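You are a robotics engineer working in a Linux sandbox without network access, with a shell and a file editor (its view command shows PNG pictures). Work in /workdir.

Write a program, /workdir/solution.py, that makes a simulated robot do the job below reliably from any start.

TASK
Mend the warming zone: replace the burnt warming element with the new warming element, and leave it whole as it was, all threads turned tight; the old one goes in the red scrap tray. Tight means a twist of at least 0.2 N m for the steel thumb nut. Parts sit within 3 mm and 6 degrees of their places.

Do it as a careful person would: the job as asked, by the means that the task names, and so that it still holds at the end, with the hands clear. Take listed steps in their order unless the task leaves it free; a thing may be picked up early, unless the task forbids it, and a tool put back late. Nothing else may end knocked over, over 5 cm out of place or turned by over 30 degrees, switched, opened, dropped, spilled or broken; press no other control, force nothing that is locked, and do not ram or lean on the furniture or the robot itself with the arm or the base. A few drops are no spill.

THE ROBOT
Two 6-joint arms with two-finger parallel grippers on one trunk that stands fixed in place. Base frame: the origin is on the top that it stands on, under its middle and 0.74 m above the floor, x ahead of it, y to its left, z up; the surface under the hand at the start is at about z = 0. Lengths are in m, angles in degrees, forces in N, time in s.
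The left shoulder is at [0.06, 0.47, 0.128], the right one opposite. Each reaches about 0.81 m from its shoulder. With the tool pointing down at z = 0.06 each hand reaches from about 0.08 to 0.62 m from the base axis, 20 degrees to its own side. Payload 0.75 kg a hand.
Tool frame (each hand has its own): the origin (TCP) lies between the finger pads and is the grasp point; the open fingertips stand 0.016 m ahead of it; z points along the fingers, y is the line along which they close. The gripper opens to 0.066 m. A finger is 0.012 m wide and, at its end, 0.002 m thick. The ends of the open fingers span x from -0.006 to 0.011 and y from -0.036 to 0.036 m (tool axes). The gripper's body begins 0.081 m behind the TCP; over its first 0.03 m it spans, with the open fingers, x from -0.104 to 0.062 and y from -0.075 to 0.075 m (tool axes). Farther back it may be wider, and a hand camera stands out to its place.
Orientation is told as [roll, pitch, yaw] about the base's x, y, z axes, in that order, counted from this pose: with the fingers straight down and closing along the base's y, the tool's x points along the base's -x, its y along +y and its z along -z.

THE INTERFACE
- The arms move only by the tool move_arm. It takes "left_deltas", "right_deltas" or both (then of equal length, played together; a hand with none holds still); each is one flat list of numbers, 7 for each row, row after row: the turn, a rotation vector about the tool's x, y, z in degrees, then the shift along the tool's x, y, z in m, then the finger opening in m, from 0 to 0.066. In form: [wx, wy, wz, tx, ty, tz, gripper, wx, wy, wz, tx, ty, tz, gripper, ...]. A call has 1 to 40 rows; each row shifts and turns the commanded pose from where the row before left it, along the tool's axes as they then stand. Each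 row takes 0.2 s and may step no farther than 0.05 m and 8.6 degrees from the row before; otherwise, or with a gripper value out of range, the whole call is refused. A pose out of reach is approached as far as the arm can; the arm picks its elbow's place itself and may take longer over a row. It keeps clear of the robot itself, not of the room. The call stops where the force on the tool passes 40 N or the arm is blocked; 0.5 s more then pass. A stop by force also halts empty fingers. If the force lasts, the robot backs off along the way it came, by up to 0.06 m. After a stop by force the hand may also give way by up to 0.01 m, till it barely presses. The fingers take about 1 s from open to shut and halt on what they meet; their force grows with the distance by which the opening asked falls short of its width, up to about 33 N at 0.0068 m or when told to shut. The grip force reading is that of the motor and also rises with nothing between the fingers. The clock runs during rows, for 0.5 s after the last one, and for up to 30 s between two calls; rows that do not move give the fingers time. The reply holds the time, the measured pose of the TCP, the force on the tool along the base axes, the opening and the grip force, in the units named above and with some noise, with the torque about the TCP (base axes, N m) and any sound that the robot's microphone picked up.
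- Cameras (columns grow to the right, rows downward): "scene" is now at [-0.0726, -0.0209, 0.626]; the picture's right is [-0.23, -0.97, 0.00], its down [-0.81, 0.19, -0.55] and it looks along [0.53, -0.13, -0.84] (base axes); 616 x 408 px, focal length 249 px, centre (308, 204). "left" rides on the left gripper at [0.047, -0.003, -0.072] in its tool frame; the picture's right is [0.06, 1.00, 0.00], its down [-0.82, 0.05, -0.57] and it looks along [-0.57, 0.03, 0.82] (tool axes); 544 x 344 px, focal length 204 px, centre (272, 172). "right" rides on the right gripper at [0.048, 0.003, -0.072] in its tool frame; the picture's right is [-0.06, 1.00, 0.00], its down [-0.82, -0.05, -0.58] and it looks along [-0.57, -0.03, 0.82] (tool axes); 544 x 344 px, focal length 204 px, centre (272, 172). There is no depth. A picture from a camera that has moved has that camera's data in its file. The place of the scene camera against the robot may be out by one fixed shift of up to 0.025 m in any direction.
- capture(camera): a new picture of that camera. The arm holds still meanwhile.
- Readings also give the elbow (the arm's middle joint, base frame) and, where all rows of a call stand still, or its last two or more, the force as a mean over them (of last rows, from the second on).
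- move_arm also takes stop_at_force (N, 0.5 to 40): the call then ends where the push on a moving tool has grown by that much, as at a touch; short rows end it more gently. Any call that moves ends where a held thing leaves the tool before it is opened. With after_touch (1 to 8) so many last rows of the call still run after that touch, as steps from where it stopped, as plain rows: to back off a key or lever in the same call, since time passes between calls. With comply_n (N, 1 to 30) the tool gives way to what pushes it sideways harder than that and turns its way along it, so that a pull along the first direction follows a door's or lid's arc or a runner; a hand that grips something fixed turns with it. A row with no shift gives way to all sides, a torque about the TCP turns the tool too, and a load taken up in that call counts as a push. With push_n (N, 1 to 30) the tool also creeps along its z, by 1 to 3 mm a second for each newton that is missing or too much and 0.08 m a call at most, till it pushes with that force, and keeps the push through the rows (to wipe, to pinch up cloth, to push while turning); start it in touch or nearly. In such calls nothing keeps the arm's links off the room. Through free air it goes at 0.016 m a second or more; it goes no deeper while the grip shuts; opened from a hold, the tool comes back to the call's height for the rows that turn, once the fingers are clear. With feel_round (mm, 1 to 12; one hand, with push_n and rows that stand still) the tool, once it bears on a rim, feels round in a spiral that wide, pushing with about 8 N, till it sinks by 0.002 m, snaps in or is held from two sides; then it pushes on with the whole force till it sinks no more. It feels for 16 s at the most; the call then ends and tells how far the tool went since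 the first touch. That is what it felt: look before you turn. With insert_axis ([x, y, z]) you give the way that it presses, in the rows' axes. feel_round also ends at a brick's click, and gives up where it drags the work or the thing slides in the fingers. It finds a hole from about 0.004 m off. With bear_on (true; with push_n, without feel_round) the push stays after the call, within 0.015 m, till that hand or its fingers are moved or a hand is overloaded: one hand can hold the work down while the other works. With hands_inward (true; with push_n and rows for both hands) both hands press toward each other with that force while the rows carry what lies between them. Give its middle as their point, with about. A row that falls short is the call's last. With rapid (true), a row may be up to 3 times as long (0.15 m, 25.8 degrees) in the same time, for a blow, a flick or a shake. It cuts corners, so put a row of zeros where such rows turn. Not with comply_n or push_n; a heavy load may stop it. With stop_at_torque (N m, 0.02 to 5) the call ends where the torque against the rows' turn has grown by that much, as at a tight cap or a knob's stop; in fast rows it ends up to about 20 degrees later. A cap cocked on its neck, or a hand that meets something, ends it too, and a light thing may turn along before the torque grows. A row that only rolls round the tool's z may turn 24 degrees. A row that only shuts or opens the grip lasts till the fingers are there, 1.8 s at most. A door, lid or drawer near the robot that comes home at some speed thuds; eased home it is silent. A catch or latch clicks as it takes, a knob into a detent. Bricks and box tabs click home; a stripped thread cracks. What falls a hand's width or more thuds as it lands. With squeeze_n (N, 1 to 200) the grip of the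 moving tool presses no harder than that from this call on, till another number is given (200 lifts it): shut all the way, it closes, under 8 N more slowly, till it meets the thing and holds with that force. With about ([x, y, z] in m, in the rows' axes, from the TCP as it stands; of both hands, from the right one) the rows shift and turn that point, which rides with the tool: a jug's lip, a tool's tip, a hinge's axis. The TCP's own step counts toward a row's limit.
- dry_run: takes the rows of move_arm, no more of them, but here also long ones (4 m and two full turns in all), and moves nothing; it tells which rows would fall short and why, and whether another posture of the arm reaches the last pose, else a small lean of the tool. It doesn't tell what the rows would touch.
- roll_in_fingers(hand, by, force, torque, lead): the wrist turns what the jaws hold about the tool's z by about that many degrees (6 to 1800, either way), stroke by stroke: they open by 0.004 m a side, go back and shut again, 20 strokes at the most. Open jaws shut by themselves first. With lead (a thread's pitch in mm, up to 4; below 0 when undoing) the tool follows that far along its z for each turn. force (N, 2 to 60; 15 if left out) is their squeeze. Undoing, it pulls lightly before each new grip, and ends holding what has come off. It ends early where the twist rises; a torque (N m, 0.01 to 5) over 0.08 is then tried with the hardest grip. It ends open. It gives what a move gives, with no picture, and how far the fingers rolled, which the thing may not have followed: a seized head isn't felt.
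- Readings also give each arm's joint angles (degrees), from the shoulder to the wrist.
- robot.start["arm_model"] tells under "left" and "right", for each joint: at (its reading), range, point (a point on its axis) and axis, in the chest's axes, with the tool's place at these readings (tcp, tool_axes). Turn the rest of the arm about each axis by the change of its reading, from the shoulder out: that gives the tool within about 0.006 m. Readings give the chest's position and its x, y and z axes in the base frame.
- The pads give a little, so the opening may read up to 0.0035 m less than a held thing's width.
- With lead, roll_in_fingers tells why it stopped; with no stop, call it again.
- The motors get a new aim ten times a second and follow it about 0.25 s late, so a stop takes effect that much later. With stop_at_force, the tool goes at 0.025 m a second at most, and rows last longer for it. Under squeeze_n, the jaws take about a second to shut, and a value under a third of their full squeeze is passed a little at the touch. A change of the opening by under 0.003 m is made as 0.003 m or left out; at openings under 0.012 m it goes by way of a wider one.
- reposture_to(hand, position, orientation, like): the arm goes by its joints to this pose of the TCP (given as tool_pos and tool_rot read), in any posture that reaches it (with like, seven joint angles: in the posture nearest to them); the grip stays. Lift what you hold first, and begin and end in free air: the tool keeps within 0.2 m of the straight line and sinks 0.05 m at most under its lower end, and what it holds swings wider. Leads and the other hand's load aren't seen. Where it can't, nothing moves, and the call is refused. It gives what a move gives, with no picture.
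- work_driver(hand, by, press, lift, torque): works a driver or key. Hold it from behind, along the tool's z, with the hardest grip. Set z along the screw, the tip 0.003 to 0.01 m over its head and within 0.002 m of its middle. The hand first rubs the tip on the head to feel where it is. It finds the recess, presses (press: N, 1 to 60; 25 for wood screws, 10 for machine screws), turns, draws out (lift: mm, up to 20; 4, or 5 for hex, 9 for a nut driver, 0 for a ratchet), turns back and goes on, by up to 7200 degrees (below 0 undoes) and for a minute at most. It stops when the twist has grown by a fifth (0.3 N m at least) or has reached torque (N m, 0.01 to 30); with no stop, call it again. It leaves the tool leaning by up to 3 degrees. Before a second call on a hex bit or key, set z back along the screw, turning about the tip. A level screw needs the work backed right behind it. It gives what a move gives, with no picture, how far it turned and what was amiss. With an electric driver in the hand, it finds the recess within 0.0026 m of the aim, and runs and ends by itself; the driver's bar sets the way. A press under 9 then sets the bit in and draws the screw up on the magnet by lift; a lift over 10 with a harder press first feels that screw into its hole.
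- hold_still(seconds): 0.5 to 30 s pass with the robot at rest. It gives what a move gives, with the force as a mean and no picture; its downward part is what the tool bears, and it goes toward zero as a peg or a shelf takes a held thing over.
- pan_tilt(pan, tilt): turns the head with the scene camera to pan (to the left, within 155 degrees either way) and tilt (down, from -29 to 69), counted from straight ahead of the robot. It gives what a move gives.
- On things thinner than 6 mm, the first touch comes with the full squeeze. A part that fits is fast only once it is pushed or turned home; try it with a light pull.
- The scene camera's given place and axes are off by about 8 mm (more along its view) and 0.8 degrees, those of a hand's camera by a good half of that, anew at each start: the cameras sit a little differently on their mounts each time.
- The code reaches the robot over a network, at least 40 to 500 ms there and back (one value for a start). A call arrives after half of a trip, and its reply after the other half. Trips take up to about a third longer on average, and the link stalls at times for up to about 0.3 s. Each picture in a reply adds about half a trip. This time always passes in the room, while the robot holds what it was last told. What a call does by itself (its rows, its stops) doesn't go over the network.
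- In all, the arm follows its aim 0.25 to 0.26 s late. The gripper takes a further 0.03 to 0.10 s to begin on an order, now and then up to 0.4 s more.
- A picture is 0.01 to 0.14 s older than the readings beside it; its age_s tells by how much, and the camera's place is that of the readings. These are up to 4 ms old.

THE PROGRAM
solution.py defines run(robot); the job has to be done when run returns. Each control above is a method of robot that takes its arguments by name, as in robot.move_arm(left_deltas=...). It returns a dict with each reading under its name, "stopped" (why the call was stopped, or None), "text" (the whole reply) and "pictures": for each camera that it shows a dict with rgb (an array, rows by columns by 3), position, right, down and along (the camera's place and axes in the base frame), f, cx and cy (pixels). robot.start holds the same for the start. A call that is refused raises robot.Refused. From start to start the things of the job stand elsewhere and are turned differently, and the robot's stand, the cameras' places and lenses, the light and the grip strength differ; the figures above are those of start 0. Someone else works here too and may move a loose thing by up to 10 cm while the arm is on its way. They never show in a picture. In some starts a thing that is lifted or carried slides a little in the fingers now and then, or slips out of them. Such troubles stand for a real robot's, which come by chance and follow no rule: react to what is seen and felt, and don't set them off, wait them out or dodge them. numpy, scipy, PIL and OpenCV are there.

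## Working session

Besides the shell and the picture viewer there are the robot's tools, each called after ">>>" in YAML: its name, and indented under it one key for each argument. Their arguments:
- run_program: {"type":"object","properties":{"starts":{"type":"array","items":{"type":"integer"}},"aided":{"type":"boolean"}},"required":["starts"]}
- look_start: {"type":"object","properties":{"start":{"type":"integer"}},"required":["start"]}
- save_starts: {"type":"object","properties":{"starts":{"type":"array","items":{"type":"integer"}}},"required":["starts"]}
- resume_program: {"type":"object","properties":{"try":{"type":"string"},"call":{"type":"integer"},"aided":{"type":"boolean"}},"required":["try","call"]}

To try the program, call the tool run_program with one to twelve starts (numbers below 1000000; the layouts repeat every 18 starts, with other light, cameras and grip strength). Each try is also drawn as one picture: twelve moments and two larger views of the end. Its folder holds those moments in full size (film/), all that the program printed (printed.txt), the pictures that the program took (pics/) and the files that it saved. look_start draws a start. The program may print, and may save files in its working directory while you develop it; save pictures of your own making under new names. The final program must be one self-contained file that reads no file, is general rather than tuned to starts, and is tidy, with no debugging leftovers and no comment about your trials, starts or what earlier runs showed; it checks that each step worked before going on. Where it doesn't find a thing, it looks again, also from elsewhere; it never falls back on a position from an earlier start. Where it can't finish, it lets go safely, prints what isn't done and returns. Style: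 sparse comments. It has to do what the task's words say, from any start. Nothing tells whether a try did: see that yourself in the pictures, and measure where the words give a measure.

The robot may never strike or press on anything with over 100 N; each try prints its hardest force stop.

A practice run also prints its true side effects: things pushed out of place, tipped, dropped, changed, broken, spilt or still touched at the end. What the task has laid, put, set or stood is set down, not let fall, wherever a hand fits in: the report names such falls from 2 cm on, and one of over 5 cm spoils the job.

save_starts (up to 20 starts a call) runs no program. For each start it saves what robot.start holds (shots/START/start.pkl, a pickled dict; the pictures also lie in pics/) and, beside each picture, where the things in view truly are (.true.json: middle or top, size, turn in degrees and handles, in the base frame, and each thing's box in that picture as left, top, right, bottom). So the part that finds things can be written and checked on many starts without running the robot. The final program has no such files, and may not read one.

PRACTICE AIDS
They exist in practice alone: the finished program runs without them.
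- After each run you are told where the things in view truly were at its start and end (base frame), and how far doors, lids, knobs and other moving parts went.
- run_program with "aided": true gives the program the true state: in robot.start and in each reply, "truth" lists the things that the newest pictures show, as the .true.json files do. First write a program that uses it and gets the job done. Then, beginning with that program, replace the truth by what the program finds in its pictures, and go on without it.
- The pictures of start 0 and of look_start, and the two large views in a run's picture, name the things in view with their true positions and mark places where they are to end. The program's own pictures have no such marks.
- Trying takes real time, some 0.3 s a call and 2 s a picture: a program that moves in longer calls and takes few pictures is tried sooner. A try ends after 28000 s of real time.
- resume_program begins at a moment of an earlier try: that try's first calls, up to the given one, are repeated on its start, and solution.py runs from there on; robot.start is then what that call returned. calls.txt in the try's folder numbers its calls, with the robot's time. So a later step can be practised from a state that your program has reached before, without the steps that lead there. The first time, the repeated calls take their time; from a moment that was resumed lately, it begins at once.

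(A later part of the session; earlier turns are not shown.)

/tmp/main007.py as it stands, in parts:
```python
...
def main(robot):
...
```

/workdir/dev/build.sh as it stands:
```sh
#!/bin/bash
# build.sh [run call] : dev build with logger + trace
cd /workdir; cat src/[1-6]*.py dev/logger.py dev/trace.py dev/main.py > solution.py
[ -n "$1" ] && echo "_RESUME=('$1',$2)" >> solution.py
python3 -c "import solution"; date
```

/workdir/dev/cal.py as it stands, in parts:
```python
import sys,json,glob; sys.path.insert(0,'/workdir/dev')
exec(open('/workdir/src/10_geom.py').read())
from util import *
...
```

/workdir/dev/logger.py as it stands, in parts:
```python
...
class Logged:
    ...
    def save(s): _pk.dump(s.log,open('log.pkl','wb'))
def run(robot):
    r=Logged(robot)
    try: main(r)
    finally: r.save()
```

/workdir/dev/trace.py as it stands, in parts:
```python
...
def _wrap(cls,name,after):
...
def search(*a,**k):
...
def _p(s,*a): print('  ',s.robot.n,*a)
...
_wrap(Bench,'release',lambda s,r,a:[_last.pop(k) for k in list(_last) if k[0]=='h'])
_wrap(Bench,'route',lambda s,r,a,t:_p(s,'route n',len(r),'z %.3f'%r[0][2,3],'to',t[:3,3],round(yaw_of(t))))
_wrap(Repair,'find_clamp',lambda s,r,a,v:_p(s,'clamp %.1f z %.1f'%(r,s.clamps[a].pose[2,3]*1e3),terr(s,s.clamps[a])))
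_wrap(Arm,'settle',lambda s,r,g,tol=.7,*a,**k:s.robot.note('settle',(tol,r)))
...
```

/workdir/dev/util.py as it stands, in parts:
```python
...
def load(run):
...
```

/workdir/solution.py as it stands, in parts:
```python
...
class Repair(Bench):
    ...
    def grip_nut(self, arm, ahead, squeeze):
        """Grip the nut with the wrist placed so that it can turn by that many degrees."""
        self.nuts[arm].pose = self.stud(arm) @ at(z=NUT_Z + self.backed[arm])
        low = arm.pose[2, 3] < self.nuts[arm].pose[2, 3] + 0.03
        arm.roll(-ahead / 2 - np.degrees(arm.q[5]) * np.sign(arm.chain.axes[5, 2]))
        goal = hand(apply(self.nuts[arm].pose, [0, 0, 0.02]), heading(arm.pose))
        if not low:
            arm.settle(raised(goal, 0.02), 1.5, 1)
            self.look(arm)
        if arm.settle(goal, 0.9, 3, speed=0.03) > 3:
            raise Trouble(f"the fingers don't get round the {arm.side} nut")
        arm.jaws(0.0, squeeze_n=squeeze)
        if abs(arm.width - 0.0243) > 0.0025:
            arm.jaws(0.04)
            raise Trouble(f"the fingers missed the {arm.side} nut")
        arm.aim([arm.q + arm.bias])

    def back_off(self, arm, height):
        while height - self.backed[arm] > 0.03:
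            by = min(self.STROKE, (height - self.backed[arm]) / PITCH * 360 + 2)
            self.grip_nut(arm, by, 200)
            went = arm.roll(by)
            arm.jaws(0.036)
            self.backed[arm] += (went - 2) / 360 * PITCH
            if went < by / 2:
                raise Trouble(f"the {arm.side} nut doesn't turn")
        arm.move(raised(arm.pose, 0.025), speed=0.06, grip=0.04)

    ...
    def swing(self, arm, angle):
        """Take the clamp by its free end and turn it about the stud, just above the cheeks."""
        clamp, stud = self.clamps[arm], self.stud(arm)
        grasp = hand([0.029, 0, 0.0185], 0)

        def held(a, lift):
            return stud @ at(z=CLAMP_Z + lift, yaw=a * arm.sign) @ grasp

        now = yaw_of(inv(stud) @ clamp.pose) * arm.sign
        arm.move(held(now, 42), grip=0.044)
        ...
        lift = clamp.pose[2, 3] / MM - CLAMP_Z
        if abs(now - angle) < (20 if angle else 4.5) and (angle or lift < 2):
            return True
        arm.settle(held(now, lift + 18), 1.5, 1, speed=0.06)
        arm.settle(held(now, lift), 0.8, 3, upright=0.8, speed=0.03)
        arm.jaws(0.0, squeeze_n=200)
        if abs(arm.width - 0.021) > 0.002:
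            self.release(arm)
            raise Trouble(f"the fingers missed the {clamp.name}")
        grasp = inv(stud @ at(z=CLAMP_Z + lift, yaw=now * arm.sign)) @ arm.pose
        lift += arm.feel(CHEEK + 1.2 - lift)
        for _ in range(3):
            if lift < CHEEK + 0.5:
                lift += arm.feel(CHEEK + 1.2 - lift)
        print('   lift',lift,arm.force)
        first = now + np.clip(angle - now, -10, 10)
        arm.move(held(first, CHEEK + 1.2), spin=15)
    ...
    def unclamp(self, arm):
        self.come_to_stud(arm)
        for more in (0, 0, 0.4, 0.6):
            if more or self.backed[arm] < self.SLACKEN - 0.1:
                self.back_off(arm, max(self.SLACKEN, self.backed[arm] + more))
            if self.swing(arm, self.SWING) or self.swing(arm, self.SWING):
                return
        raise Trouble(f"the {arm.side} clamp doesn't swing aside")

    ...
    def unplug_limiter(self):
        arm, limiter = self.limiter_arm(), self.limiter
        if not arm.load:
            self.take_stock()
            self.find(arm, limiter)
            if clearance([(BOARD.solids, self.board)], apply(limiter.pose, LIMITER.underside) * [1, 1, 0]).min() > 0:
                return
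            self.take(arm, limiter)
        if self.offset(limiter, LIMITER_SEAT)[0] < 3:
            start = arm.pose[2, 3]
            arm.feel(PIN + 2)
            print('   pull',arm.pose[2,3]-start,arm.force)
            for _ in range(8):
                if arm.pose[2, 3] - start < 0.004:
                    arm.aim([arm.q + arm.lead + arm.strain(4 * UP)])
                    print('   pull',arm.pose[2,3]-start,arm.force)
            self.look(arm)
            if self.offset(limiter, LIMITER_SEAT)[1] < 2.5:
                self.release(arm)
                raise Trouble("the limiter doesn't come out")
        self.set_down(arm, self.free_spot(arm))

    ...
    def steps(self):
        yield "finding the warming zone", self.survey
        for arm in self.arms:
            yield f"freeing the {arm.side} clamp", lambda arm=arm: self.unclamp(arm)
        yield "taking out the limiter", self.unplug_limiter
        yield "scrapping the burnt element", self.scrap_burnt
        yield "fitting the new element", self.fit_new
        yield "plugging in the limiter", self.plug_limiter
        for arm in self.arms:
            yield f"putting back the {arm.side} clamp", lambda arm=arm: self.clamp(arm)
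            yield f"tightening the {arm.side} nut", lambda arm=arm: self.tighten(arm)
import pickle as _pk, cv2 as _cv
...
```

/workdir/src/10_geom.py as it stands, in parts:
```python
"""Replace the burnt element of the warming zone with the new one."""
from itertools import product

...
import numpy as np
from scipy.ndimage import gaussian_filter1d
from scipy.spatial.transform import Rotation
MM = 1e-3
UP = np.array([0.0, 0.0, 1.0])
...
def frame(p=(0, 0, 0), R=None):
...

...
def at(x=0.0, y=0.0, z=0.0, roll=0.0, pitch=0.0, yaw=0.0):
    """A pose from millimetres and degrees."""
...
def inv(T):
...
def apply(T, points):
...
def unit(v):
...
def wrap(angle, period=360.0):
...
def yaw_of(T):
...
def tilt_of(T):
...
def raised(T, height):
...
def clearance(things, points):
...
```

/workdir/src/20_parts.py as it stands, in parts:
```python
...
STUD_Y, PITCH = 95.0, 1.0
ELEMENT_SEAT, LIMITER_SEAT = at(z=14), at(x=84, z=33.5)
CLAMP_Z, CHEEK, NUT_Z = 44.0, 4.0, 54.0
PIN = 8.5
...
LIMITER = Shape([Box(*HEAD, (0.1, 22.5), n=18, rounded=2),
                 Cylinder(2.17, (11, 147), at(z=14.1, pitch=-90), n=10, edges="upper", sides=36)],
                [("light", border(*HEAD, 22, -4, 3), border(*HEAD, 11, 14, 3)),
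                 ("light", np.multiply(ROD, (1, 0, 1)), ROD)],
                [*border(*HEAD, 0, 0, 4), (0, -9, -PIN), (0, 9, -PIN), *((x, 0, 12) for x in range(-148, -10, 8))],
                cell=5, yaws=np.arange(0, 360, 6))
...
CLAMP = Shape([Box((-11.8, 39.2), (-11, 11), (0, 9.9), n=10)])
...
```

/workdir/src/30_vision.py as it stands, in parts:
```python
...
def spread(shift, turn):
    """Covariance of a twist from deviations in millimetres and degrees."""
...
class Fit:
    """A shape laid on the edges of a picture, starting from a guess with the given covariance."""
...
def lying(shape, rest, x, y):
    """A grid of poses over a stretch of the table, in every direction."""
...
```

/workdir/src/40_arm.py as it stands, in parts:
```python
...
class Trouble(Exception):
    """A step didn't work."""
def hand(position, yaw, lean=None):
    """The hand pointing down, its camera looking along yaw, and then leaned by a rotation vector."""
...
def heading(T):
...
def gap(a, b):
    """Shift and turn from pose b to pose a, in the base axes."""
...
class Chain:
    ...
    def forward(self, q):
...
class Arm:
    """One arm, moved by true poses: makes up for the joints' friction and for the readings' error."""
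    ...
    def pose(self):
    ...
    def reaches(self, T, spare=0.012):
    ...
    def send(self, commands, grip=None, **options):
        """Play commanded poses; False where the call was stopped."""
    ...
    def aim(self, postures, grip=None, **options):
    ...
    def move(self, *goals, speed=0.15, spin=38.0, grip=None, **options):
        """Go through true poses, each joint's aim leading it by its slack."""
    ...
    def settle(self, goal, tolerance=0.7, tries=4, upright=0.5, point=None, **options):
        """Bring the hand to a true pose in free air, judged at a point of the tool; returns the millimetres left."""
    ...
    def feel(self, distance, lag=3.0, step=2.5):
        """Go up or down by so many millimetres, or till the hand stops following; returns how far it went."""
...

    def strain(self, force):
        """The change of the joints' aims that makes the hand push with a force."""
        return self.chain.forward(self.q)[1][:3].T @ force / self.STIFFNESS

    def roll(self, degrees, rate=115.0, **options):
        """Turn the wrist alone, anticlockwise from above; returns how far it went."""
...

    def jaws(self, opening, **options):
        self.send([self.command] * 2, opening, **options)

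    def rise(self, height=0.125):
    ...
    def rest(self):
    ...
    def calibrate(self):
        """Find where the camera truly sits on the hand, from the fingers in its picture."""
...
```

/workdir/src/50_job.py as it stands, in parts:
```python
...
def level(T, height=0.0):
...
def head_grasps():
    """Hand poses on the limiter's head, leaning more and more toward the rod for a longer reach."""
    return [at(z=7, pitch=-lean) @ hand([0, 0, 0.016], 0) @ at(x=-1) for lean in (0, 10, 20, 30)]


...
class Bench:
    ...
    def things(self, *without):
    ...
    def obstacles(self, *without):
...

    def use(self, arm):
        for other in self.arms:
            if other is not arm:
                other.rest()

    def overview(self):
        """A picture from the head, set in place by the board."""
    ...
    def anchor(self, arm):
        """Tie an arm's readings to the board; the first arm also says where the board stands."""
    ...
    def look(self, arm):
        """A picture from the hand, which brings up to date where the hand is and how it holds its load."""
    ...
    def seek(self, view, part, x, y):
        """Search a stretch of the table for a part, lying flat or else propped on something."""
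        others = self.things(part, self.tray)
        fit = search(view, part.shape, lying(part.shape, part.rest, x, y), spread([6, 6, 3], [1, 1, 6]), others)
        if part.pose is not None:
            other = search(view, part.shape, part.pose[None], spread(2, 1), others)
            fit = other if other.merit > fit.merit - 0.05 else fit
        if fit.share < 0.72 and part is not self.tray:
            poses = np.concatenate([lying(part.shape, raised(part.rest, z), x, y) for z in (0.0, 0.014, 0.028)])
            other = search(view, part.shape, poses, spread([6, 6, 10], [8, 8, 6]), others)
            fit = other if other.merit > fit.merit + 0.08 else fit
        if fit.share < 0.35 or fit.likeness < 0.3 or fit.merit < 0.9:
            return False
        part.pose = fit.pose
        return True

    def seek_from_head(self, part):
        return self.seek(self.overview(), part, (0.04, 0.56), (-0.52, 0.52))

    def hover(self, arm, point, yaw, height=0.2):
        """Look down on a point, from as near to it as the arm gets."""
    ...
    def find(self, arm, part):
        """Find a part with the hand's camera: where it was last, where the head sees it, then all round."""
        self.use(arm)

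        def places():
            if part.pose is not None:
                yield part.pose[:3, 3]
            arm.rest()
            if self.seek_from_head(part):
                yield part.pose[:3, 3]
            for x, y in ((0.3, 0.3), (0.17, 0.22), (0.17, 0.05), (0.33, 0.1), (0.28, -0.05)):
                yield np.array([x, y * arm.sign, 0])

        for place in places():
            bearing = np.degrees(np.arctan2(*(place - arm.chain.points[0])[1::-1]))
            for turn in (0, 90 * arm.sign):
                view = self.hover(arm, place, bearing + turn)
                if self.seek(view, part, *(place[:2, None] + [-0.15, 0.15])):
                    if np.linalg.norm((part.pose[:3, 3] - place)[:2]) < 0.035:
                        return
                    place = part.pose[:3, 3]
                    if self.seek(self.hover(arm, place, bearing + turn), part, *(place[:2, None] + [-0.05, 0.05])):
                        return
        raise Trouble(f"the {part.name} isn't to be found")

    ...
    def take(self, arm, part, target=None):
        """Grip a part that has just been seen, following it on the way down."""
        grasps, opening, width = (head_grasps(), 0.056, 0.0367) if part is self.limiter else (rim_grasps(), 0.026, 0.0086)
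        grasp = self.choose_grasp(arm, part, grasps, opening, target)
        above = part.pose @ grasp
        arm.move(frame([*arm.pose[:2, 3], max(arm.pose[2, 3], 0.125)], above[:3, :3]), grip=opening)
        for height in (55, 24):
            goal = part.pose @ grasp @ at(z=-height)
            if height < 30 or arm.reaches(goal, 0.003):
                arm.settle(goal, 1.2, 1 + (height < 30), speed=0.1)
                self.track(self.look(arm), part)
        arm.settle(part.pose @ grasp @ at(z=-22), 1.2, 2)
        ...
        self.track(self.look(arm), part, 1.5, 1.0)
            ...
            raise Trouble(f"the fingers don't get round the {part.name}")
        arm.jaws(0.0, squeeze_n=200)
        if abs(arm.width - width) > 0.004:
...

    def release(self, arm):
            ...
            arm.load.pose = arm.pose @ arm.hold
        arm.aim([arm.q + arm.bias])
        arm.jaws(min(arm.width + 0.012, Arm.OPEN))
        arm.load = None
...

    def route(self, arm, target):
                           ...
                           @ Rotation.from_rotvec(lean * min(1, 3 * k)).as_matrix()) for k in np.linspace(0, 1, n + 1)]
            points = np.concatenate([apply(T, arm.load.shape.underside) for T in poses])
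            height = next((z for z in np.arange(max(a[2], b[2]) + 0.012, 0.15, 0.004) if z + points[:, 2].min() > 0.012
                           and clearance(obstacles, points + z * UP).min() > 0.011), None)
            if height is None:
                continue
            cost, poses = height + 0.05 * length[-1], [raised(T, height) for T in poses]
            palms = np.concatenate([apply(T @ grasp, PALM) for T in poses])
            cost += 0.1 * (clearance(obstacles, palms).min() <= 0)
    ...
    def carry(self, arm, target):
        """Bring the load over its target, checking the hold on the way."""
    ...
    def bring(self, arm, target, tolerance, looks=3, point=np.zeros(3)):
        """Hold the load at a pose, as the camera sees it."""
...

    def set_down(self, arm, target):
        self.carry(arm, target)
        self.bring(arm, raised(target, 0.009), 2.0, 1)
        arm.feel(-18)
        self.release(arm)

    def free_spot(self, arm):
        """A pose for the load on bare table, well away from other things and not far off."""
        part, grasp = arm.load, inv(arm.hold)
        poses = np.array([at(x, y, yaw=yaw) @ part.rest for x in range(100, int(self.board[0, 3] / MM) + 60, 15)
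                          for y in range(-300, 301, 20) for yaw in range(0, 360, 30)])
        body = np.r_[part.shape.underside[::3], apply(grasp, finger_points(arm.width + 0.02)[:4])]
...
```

```bash
cd /workdir
cat > src/60_steps.py <<'E'


# ---------------------------------------------------------------- the repair

class Repair(Bench):
    """The steps of the job. Each returns True once it has seen or felt that it is done, and is repeated till then.

    The nuts are only backed off, so that the clamps lift over their cheeks and swing aside on their studs.
    """

    SLACKEN, SWING, STROKE = 5.6, 90.0, 315.0
    TIGHT, FIRM, WRIST_FRICTION = 0.2, 0.4, 0.045

    def __init__(self, robot):
        super().__init__(robot)
        self.backed = {arm: 0.0 for arm in self.arms}
        self.plugged = True
        self.fitter = self.scrapper = None

    def survey(self):
        for arm in self.arms:
            arm.calibrate()
        self.overview()
        self.anchor(self.left)
        self.burnt.pose, self.limiter.pose = self.board @ ELEMENT_SEAT, self.board @ LIMITER_SEAT
        for arm in self.arms:
            self.clamps[arm].pose, self.nuts[arm].pose = (self.stud(arm) @ at(z=z) for z in (CLAMP_Z, NUT_Z))
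        return self.take_stock()

    def take_stock(self):
        self.use(None)
        for part, arm in ((self.new, self.left), (self.tray, self.right)):
            if not self.seek_from_head(part):
                self.find(arm, part)
        self.fitter, self.scrapper = self.nearest(self.new.pose), self.nearest(self.tray.pose)
        return True

    def offset(self, part, seat):
        """Millimetres sideways and upward, and degrees of tilt and of turn, that a part is off its seat."""
        miss = inv(seat) @ part.pose
        return np.linalg.norm(miss[:2, 3]) / MM, miss[2, 3] / MM, tilt_of(miss), abs(yaw_of(miss))

    # ---- nuts and clamps

    def come_to_stud(self, arm):
        self.use(arm)
        if len(arm.drift.seen) < 2:
            self.anchor(arm)
        above = self.stud(arm) @ hand([0, 0, 0.115], 0)
        if np.linalg.norm(gap(above, arm.pose)[:2]) > 0.04:
            arm.rise()
        arm.move(above, grip=0.04)
        return self.look(arm)

    def grip_nut(self, arm, ahead):
        """Grip the nut with the wrist placed so that it can turn by that many degrees."""
        self.nuts[arm].pose = self.stud(arm) @ at(z=NUT_Z + np.clip(self.backed[arm], 0, 6))
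        low = arm.pose[2, 3] < self.nuts[arm].pose[2, 3] + 0.03
        arm.roll(-ahead / 2 - np.degrees(arm.q[5]) * np.sign(arm.chain.axes[5, 2]))
        goal = hand(apply(self.nuts[arm].pose, [0, 0, 0.02]), heading(arm.pose))
        if not low:
            arm.settle(raised(goal, 0.02), 1.5, 1)
            self.look(arm)
        if arm.settle(goal, 0.9, 3, speed=0.03) > 3:
            raise Trouble(f"the fingers don't get round the {arm.side} nut")
        arm.jaws(0.0)
        if abs(arm.width - 0.0243) > 0.0025:
            raise Trouble(f"the fingers missed the {arm.side} nut")
        arm.relax()

    def spin(self, arm, height):
        """Run the nut up or down its stud, to so many millimetres above where it was."""
        while abs(height - self.backed[arm]) > 0.04:
            by = np.clip((height - self.backed[arm]) / PITCH * 360, -self.STROKE, self.STROKE)
            self.grip_nut(arm, by)
            went = arm.roll(by)
            arm.jaws(0.036)
            self.backed[arm] += went / 360 * PITCH
            if went / by < 0.5:
                raise Trouble(f"the {arm.side} nut doesn't turn")

    def find_clamp(self, arm, view):
        """The clamp's angle outward from its place, and its height above it."""
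        clamp, stud = self.clamps[arm], self.stud(arm)
        guesses = [at(z=CLAMP_Z)] + [at(z=CLAMP_Z + CHEEK, yaw=a * arm.sign) for a in range(-16, 130, 8)]
        fit = max((Fit(view, CLAMP, stud @ guess, spread(0.5, [0.7, 0.7, 5]), self.things(clamp), (4, 3, 2))
                   for guess in guesses), key=lambda fit: fit.support / (fit.seen + 15))
        if fit.share < 0.35:
            raise Trouble(f"the {clamp.name} isn't to be seen")
        clamp.pose = fit.pose
        return yaw_of(inv(stud) @ clamp.pose) * arm.sign, clamp.pose[2, 3] / MM - CLAMP_Z

    def swing(self, arm, angle):
        """Take the clamp by its free end and turn it about the stud, just above the cheeks."""
        clamp, stud = self.clamps[arm], self.stud(arm)
        grasp = hand([0.029, 0, 0.0185], 0)

        def held(a, lift):
            return stud @ at(z=CLAMP_Z + lift, yaw=a * arm.sign) @ grasp

        arm.rise(0.105)
        arm.move(held(yaw_of(inv(stud) @ clamp.pose) * arm.sign, 42), grip=0.044)
        now, lift = self.find_clamp(arm, self.look(arm))
        if abs(now - angle) < (20 if angle else 4.5) and (angle or lift < 2):
            return True
        arm.settle(held(now, lift + 18), 1.5, 1, speed=0.06)
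        arm.settle(held(now, lift), 0.8, 3, upright=0.8, speed=0.03)
        arm.jaws(0.0)
        if abs(arm.width - 0.021) > 0.002:
            raise Trouble(f"the fingers missed the {clamp.name}")
        grasp = inv(stud @ at(z=CLAMP_Z + lift, yaw=now * arm.sign)) @ arm.pose
        for _ in range(4):
            if lift < CHEEK + 0.5:
                lift += arm.feel(CHEEK + 1.2 - lift)
        first = now + np.clip(angle - now, -10, 10)
        arm.move(held(first, CHEEK + 1.2), spin=15)
        if abs(arm.moment[2]) < 0.3:
            arm.move(*(held(a, CHEEK + 0.8) for a in np.linspace(first, angle, 13)[1:]))
        now = yaw_of(inv(stud) @ arm.pose @ inv(grasp)) * arm.sign
        if not angle and now < 12:
            arm.settle(held(0, CHEEK), 0.7, 2)
            arm.feel(-CHEEK - 4)
        clamp.pose = stud @ at(z=CLAMP_Z + CHEEK * (now > 12), yaw=now * arm.sign)
        self.release(arm)
        return False

    def unclamp(self, arm):
        self.come_to_stud(arm)
        for more in (0, 0.3, 0.7):
            self.spin(arm, max(self.SLACKEN + more, self.backed[arm]))
            if any(self.swing(arm, self.SWING) for _ in range(3)):
                return True
        raise Trouble(f"the {arm.side} clamp doesn't swing aside")

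    def clamp(self, arm):
        self.come_to_stud(arm)
        return any(self.swing(arm, 0) for _ in range(2))

    def wind(self, arm):
        """Turn the nut in small steps till it is firm or the fingers slip; returns the twist that it took."""
        self.grip_nut(arm, -self.STROKE)
        twists, turned, stiff = [0.0, 0.0], 0.0, 0.0
        while turned < self.STROKE - 12 and stiff < 66 and min(twists[-2:]) < self.FIRM:
            step = 12 if max(twists) < 0.1 else 3 if twists[-1] < self.FIRM else 1
            arm.roll(-step)
            turned, stiff = turned + step, stiff + step * (step < 12)
            twists.append(arm.moment[2] - self.WRIST_FRICTION)
        arm.relax()
        arm.jaws(0.036)
        return sorted(twists)[-2]

    def tighten(self, arm):
        self.come_to_stud(arm)
        self.spin(arm, min(self.backed[arm], 0.2))
        twists = []
        while len(twists) < 3 and max(twists, default=0) < 0.85 * self.FIRM:
            twists.append(self.wind(arm))
        arm.rise(0.105)
        if max(twists) < self.TIGHT + 0.02:
            raise Trouble(f"the {arm.side} nut took only {max(twists):.2f} N m")
        print(f"The {arm.side} nut is tight at {max(twists):.2f} N m.")
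        return True

    # ---- the limiter

    def limiter_seated(self):
        aside, above, tilt, turn = self.offset(self.limiter, self.board @ LIMITER_SEAT)
        return aside < 3 and above < 4 and tilt < 8 and turn < 6

    def unplug_limiter(self):
        limiter, seat = self.limiter, self.board @ LIMITER_SEAT
        arm = self.nearest(seat)
        if not arm.load:
            self.find(arm, limiter)
            footprint = apply(limiter.pose, LIMITER.underside) * [1, 1, 0] + 0.005 * UP
            if clearance(self.obstacles(limiter), footprint).min() > 0:
                return True
            self.take(arm, limiter)
        if self.limiter_seated():
            start = arm.pose[2, 3]
            arm.feel(PIN + 2)
            for _ in range(8):
                if arm.pose[2, 3] - start < 0.004 and arm.force[2] > -32:
                    arm.press(4 * UP)
            self.look(arm)
            if self.offset(limiter, seat)[1] < 2.5:
                self.release(arm)
                raise Trouble("the limiter doesn't come out")
        self.plugged = False
        self.put_aside(arm)
        return False

    def enter_socket(self, arm, seat):
        for _ in range(4):
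            self.bring(arm, seat @ at(z=PIN + 3), 0.45, 3, -PIN * MM * UP)
            arm.feel(-self.offset(self.limiter, seat)[1] - 2, step=2)
            self.look(arm)
            if self.offset(self.limiter, seat)[1] > PIN - 2.5:
                arm.send([arm.command] * 4, push_n=10, feel_round=4, insert_axis=(-arm.pose[2, :3]).round(4).tolist())
                arm.command = arm.reading
                self.look(arm)
            aside, above, _, _ = self.offset(self.limiter, seat)
            if above < PIN - 2.5 and aside < 2.5:
                return
            arm.feel(6)
        raise Trouble("the limiter's pins don't find their socket")

    def plug_limiter(self):
        limiter, seat = self.limiter, self.board @ LIMITER_SEAT
        arm = self.nearest(seat)
        if not arm.load:
            self.find(arm, limiter)
            if self.plugged and self.limiter_seated():
                return True
            self.take(arm, limiter, seat)
        if not self.limiter_seated():
            self.carry(arm, seat)
            self.enter_socket(arm, seat)
        for _ in range(12):
            snapped = "snap" in arm.text
            arm.press(-3.5 * UP)
            if snapped or np.linalg.norm(arm.force) > 32:
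                break
        self.look(arm)
        self.plugged = self.offset(limiter, seat)[1] < 2
        self.release(arm)
        return False

    # ---- the elements

    def in_tray(self):
        aside, above, tilt, _ = self.offset(self.burnt, level(self.tray.pose))
        return aside < 48 and above < 12 and tilt < 7

    def tray_spot(self, arm):
        """A pose in the tray with the terminal toward a corner and room for the fingers."""
        away = frame(-0.007 * unit(inv(arm.hold)[:3, 3] * [1, 1, 0]))
        choices = [level(self.tray.pose, 0.004) @ at(yaw=a) @ away for a in (45, 135, 225, 315)]
        choices = [T for T in choices if arm.reaches(T @ inv(arm.hold))] or choices
        return min(choices, key=lambda T: abs(wrap(yaw_of(T) - yaw_of(self.burnt.pose))))

    def scrap_burnt(self):
        arm = self.scrapper
        if not arm.load:
            self.take_stock()
            self.find(arm, self.burnt)
            if self.in_tray():
                return True
            self.take(arm, self.burnt)
        spot, before = self.tray_spot(arm), self.tray.pose
        self.carry(arm, spot)
        if not self.seek_from_head(self.tray) and not self.seek_near(self.look(arm), self.tray, spot[:3, 3], 0.13):
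            raise Trouble("the scrap tray is out of sight")
        if np.linalg.norm(gap(self.tray.pose, before)[:2]) < 0.012:
            self.set_down(arm, spot)
        return False

    def element_seated(self):
        aside, above, tilt, turn = self.offset(self.new, self.board @ ELEMENT_SEAT)
        return aside < 2.6 and turn < 5 and above + 65 * np.radians(tilt) < 4.5

    def fit_new(self):
        arm, seat = self.fitter, self.board @ ELEMENT_SEAT
        if not arm.load:
            self.find(arm, self.new)
            if self.element_seated():
                return True
            self.take(arm, self.new, seat)
        self.carry(arm, seat)
        for x, y in ((0, 0), (0, 0), (1, 0), (-0.5, 0.9), (-0.5, -0.9)):
            self.bring(arm, seat @ at(x, y, 12), 0.5, 3, np.array([-0.03, 0, 0]))
            arm.feel(-18)
            self.look(arm)
            if self.element_seated():
                break
            arm.feel(6)
        else:
            raise Trouble("the new element doesn't go into its seat")
        self.release(arm)
        return False

    # ---- the whole

    def inspect(self):
        self.find(self.fitter, self.new)
        self.find(self.nearest(self.board @ LIMITER_SEAT), self.limiter)
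        self.use(None)
        if not self.element_seated() or not self.limiter_seated():
            raise Trouble("the new element or the limiter looks out of place")
        return True

    def steps(self):
        yield "finding the warming zone", self.survey
        for arm in self.arms:
            yield f"freeing the {arm.side} clamp", partial(self.unclamp, arm)
        yield "finding the new element and the tray", self.take_stock
        yield "taking out the limiter", self.unplug_limiter
        yield "scrapping the burnt element", self.scrap_burnt
        yield "fitting the new element", self.fit_new
        yield "plugging in the limiter", self.plug_limiter
        for arm in self.arms:
            yield f"putting back the {arm.side} clamp", partial(self.clamp, arm)
            yield f"tightening the {arm.side} nut", partial(self.tighten, arm)
        yield "the last inspection", self.inspect

    def attempt(self, step):
        troubles = 0
        for _ in range(16):
            try:
                if step():
                    return True
            except (Trouble, self.robot.Refused) as trouble:
                print(f"Trouble: {trouble}.")
                troubles += 1
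                if troubles > 8:
                    break
                self.recover(unload=troubles % 2 == 0)
        return False

    def recover(self, unload):
        """Get the hands free of the work; a load is kept, or put down to be taken anew."""
        for arm in self.arms:
            with suppress(Trouble, self.robot.Refused):
                if arm.load and arm.width > 0.004:
                    if unload:
                        self.put_aside(arm)
                elif arm.pose[2, 3] < 0.115 or arm.load:
                    self.release(arm)
                    arm.rise()

    def leave(self):
        self.recover(unload=True)
        for arm in self.arms:
            with suppress(Trouble, self.robot.Refused):
                if arm.load:
                    arm.feel(-arm.pose[2, 3] / MM, step=4)
                    self.release(arm)
                arm.rest()


def run(robot):
    repair = Repair(robot)
    steps = list(repair.steps())
    while steps and repair.attempt(steps[0][1]):
        steps.pop(0)
    repair.leave()
    print("Not done: " + "; ".join(name for name, _ in steps) + "." if steps else "The warming zone is mended.")
E
python3 - <<'E'
def sub(p,a,b,c=1):
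    s=open(p).read();assert a in s,(p,a);open(p,'w').write(s.replace(a,b) if c==0 else s.replace(a,b,c))
sub('src/10_geom.py','from itertools import product','from contextlib import suppress\nfrom functools import partial\nfrom itertools import product')
sub('src/10_geom.py','import gaussian_filter1d','import gaussian_filter1d, maximum_filter1d')
A='src/40_arm.py'
sub(A,'''    def strain(self, force):
        """The change of the joints' aims that makes the hand push with a force."""
        return self.chain.forward(self.q)[1][:3].T @ force / self.STIFFNESS
''','''    def press(self, force):
        """Push with that much more force."""
        self.aim([self.q + self.lead + self.chain.forward(self.q)[1][:3].T @ force / self.STIFFNESS])

    def relax(self):
        self.aim([self.q + self.bias])
''')
sub(A,'''    def jaws(self, opening, **options):
        self.send([self.command] * 2, opening, **options)''','''    def jaws(self, opening):
        self.send([self.command] * 2, opening)''')
B='src/50_job.py'
sub(B,'arm.jaws(0.0, squeeze_n=200)','arm.jaws(0.0)')
sub(B,'''    def use(self, arm):
''','''    def nearest(self, pose):
        return min(self.arms, key=lambda arm: np.linalg.norm(pose[:3, 3] - arm.chain.points[0]))

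    def use(self, arm):
''')
sub(B,'''        fit = search(view, part.shape, lying(part.shape, part.rest, x, y), spread([6, 6, 3], [1, 1, 6]), others)
        if part.pose is not None:
            other = search(view, part.shape, part.pose[None], spread(2, 1), others)''','''        flat = spread([6, 6, 1], [0.3, 0.3, 6]) if part is self.tray else spread([6, 6, 3], [1, 1, 6])
        fit = search(view, part.shape, lying(part.shape, part.rest, x, y), flat, others)
        if part.pose is not None and part is not self.tray:
            other = search(view, part.shape, part.pose[None], spread(3, 2), others)''')
sub(B,'''    def seek_from_head(self, part):''','''    def seek_near(self, view, part, place, reach):
        return self.seek(view, part, *(place[:2, None] + [-reach, reach]))

    def seek_from_head(self, part):''')
sub(B,'self.seek(view, part, *(place[:2, None] + [-0.15, 0.15]))','self.seek_near(view, part, place, 0.15)')
sub(B,'self.seek(self.hover(arm, place, bearing + turn), part, *(place[:2, None] + [-0.05, 0.05]))','self.seek_near(self.hover(arm, place, bearing + turn), part, place, 0.05)')
sub(B,'''hand([0, 0, 0.016], 0) @ at(x=-1) for lean in (0, 10, 20, 30)]''','''hand([0, 0, 0.016], yaw) @ at(x=-1)
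            for yaw in (0, 180) for lean in (0, 10, 20, 30)]''')
sub(B,'''        arm.aim([arm.q + arm.bias])
        arm.jaws(min(arm.width + 0.012, Arm.OPEN))''','''        arm.relax()
        if not arm.grip:
            arm.jaws(min(arm.width + 0.012, Arm.OPEN))''')
sub(B,'''            points = np.concatenate([apply(T, arm.load.shape.underside) for T in poses])
            height = next((z for z in np.arange(max(a[2], b[2]) + 0.012, 0.15, 0.004) if z + points[:, 2].min() > 0.012
                           and clearance(obstacles, points + z * UP).min() > 0.011), None)
            if height is None:
                continue
            cost, poses = height + 0.05 * length[-1], [raised(T, height) for T in poses]
''','''            points = np.array([apply(T, arm.load.shape.underside) for T in poses])
            heights = 0.014 - points[..., 2].min(1)
            for z in np.arange(0.01, 0.15, 0.004):
                close = clearance(obstacles, points.reshape(-1, 3) + z * UP).reshape(n + 1, -1).min(1) < 0.011
                heights = np.maximum(heights, close * (z + 0.004))
            heights[[0, -1]] = np.maximum(heights[[0, -1]], [a[2], b[2] + 0.012])
            heights = maximum_filter1d(heights, 3)
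            if heights.max() > 0.14:
                continue
            cost, poses = heights.max() + 0.05 * length[-1], [raised(T, z) for T, z in zip(poses, heights)]
''')
sub(B,'''    def set_down(self, arm, target):
        self.carry(arm, target)
        self.bring(arm, raised(target, 0.009), 2.0, 1)
        arm.feel(-18)
        self.release(arm)
''','''    def set_down(self, arm, target):
        self.bring(arm, raised(target, 0.009), 2.0, 1)
        arm.feel(-22)
        self.release(arm)

    def put_aside(self, arm):
        part, spot = arm.load, self.free_spot(arm)
        self.carry(arm, spot)
        self.set_down(arm, spot)
        part.pose = level(part.pose) @ part.rest
''')
sub('dev/trace.py',"'clamp %.1f z %.1f'%(r,s.clamps[a].pose[2,3]*1e3)","'clamp %.1f z %.1f'%r")
sub('dev/trace.py',"'z %.3f'%r[0][2,3]","'z %.3f'%max(T[2,3] for T in r)")
sub('dev/logger.py','''def run(robot):
    r=Logged(robot)
    try: main(r)''','''main=run
def run(robot):
    r=Logged(robot)
    try: main(r)''')
E
cat > dev/main.py <<'E'
_att=Repair.attempt
def _attempt(s,step):
    f=getattr(step,'func',step);print(s.robot.n,'STEP',f.__name__,[a.side for a in getattr(step,'args',[])],'t',s.robot.log[-1][2].get('t') if s.robot.log[-1][0]!='note' else '');return _att(s,step)
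Repair.attempt=_attempt
_wrap(Repair,'offset',lambda s,r,p,seat:_p(s,'offset',p.name,np.round(r,1)))
_wrap(Repair,'wind',lambda s,r,a:_p(s,'wind %.2f'%r))
_wrap(Arm,'press',lambda s,r,f:_p(s,'press',s.force,'z %.1f'%(s.pose[2,3]*1e3)))
_wrap(Arm,'feel',lambda s,r,d,**k:_p(s,'feel %.1f -> %.1f'%(d,r),s.force))
E
dev/build.sh
```

```text
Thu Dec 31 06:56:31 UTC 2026
```

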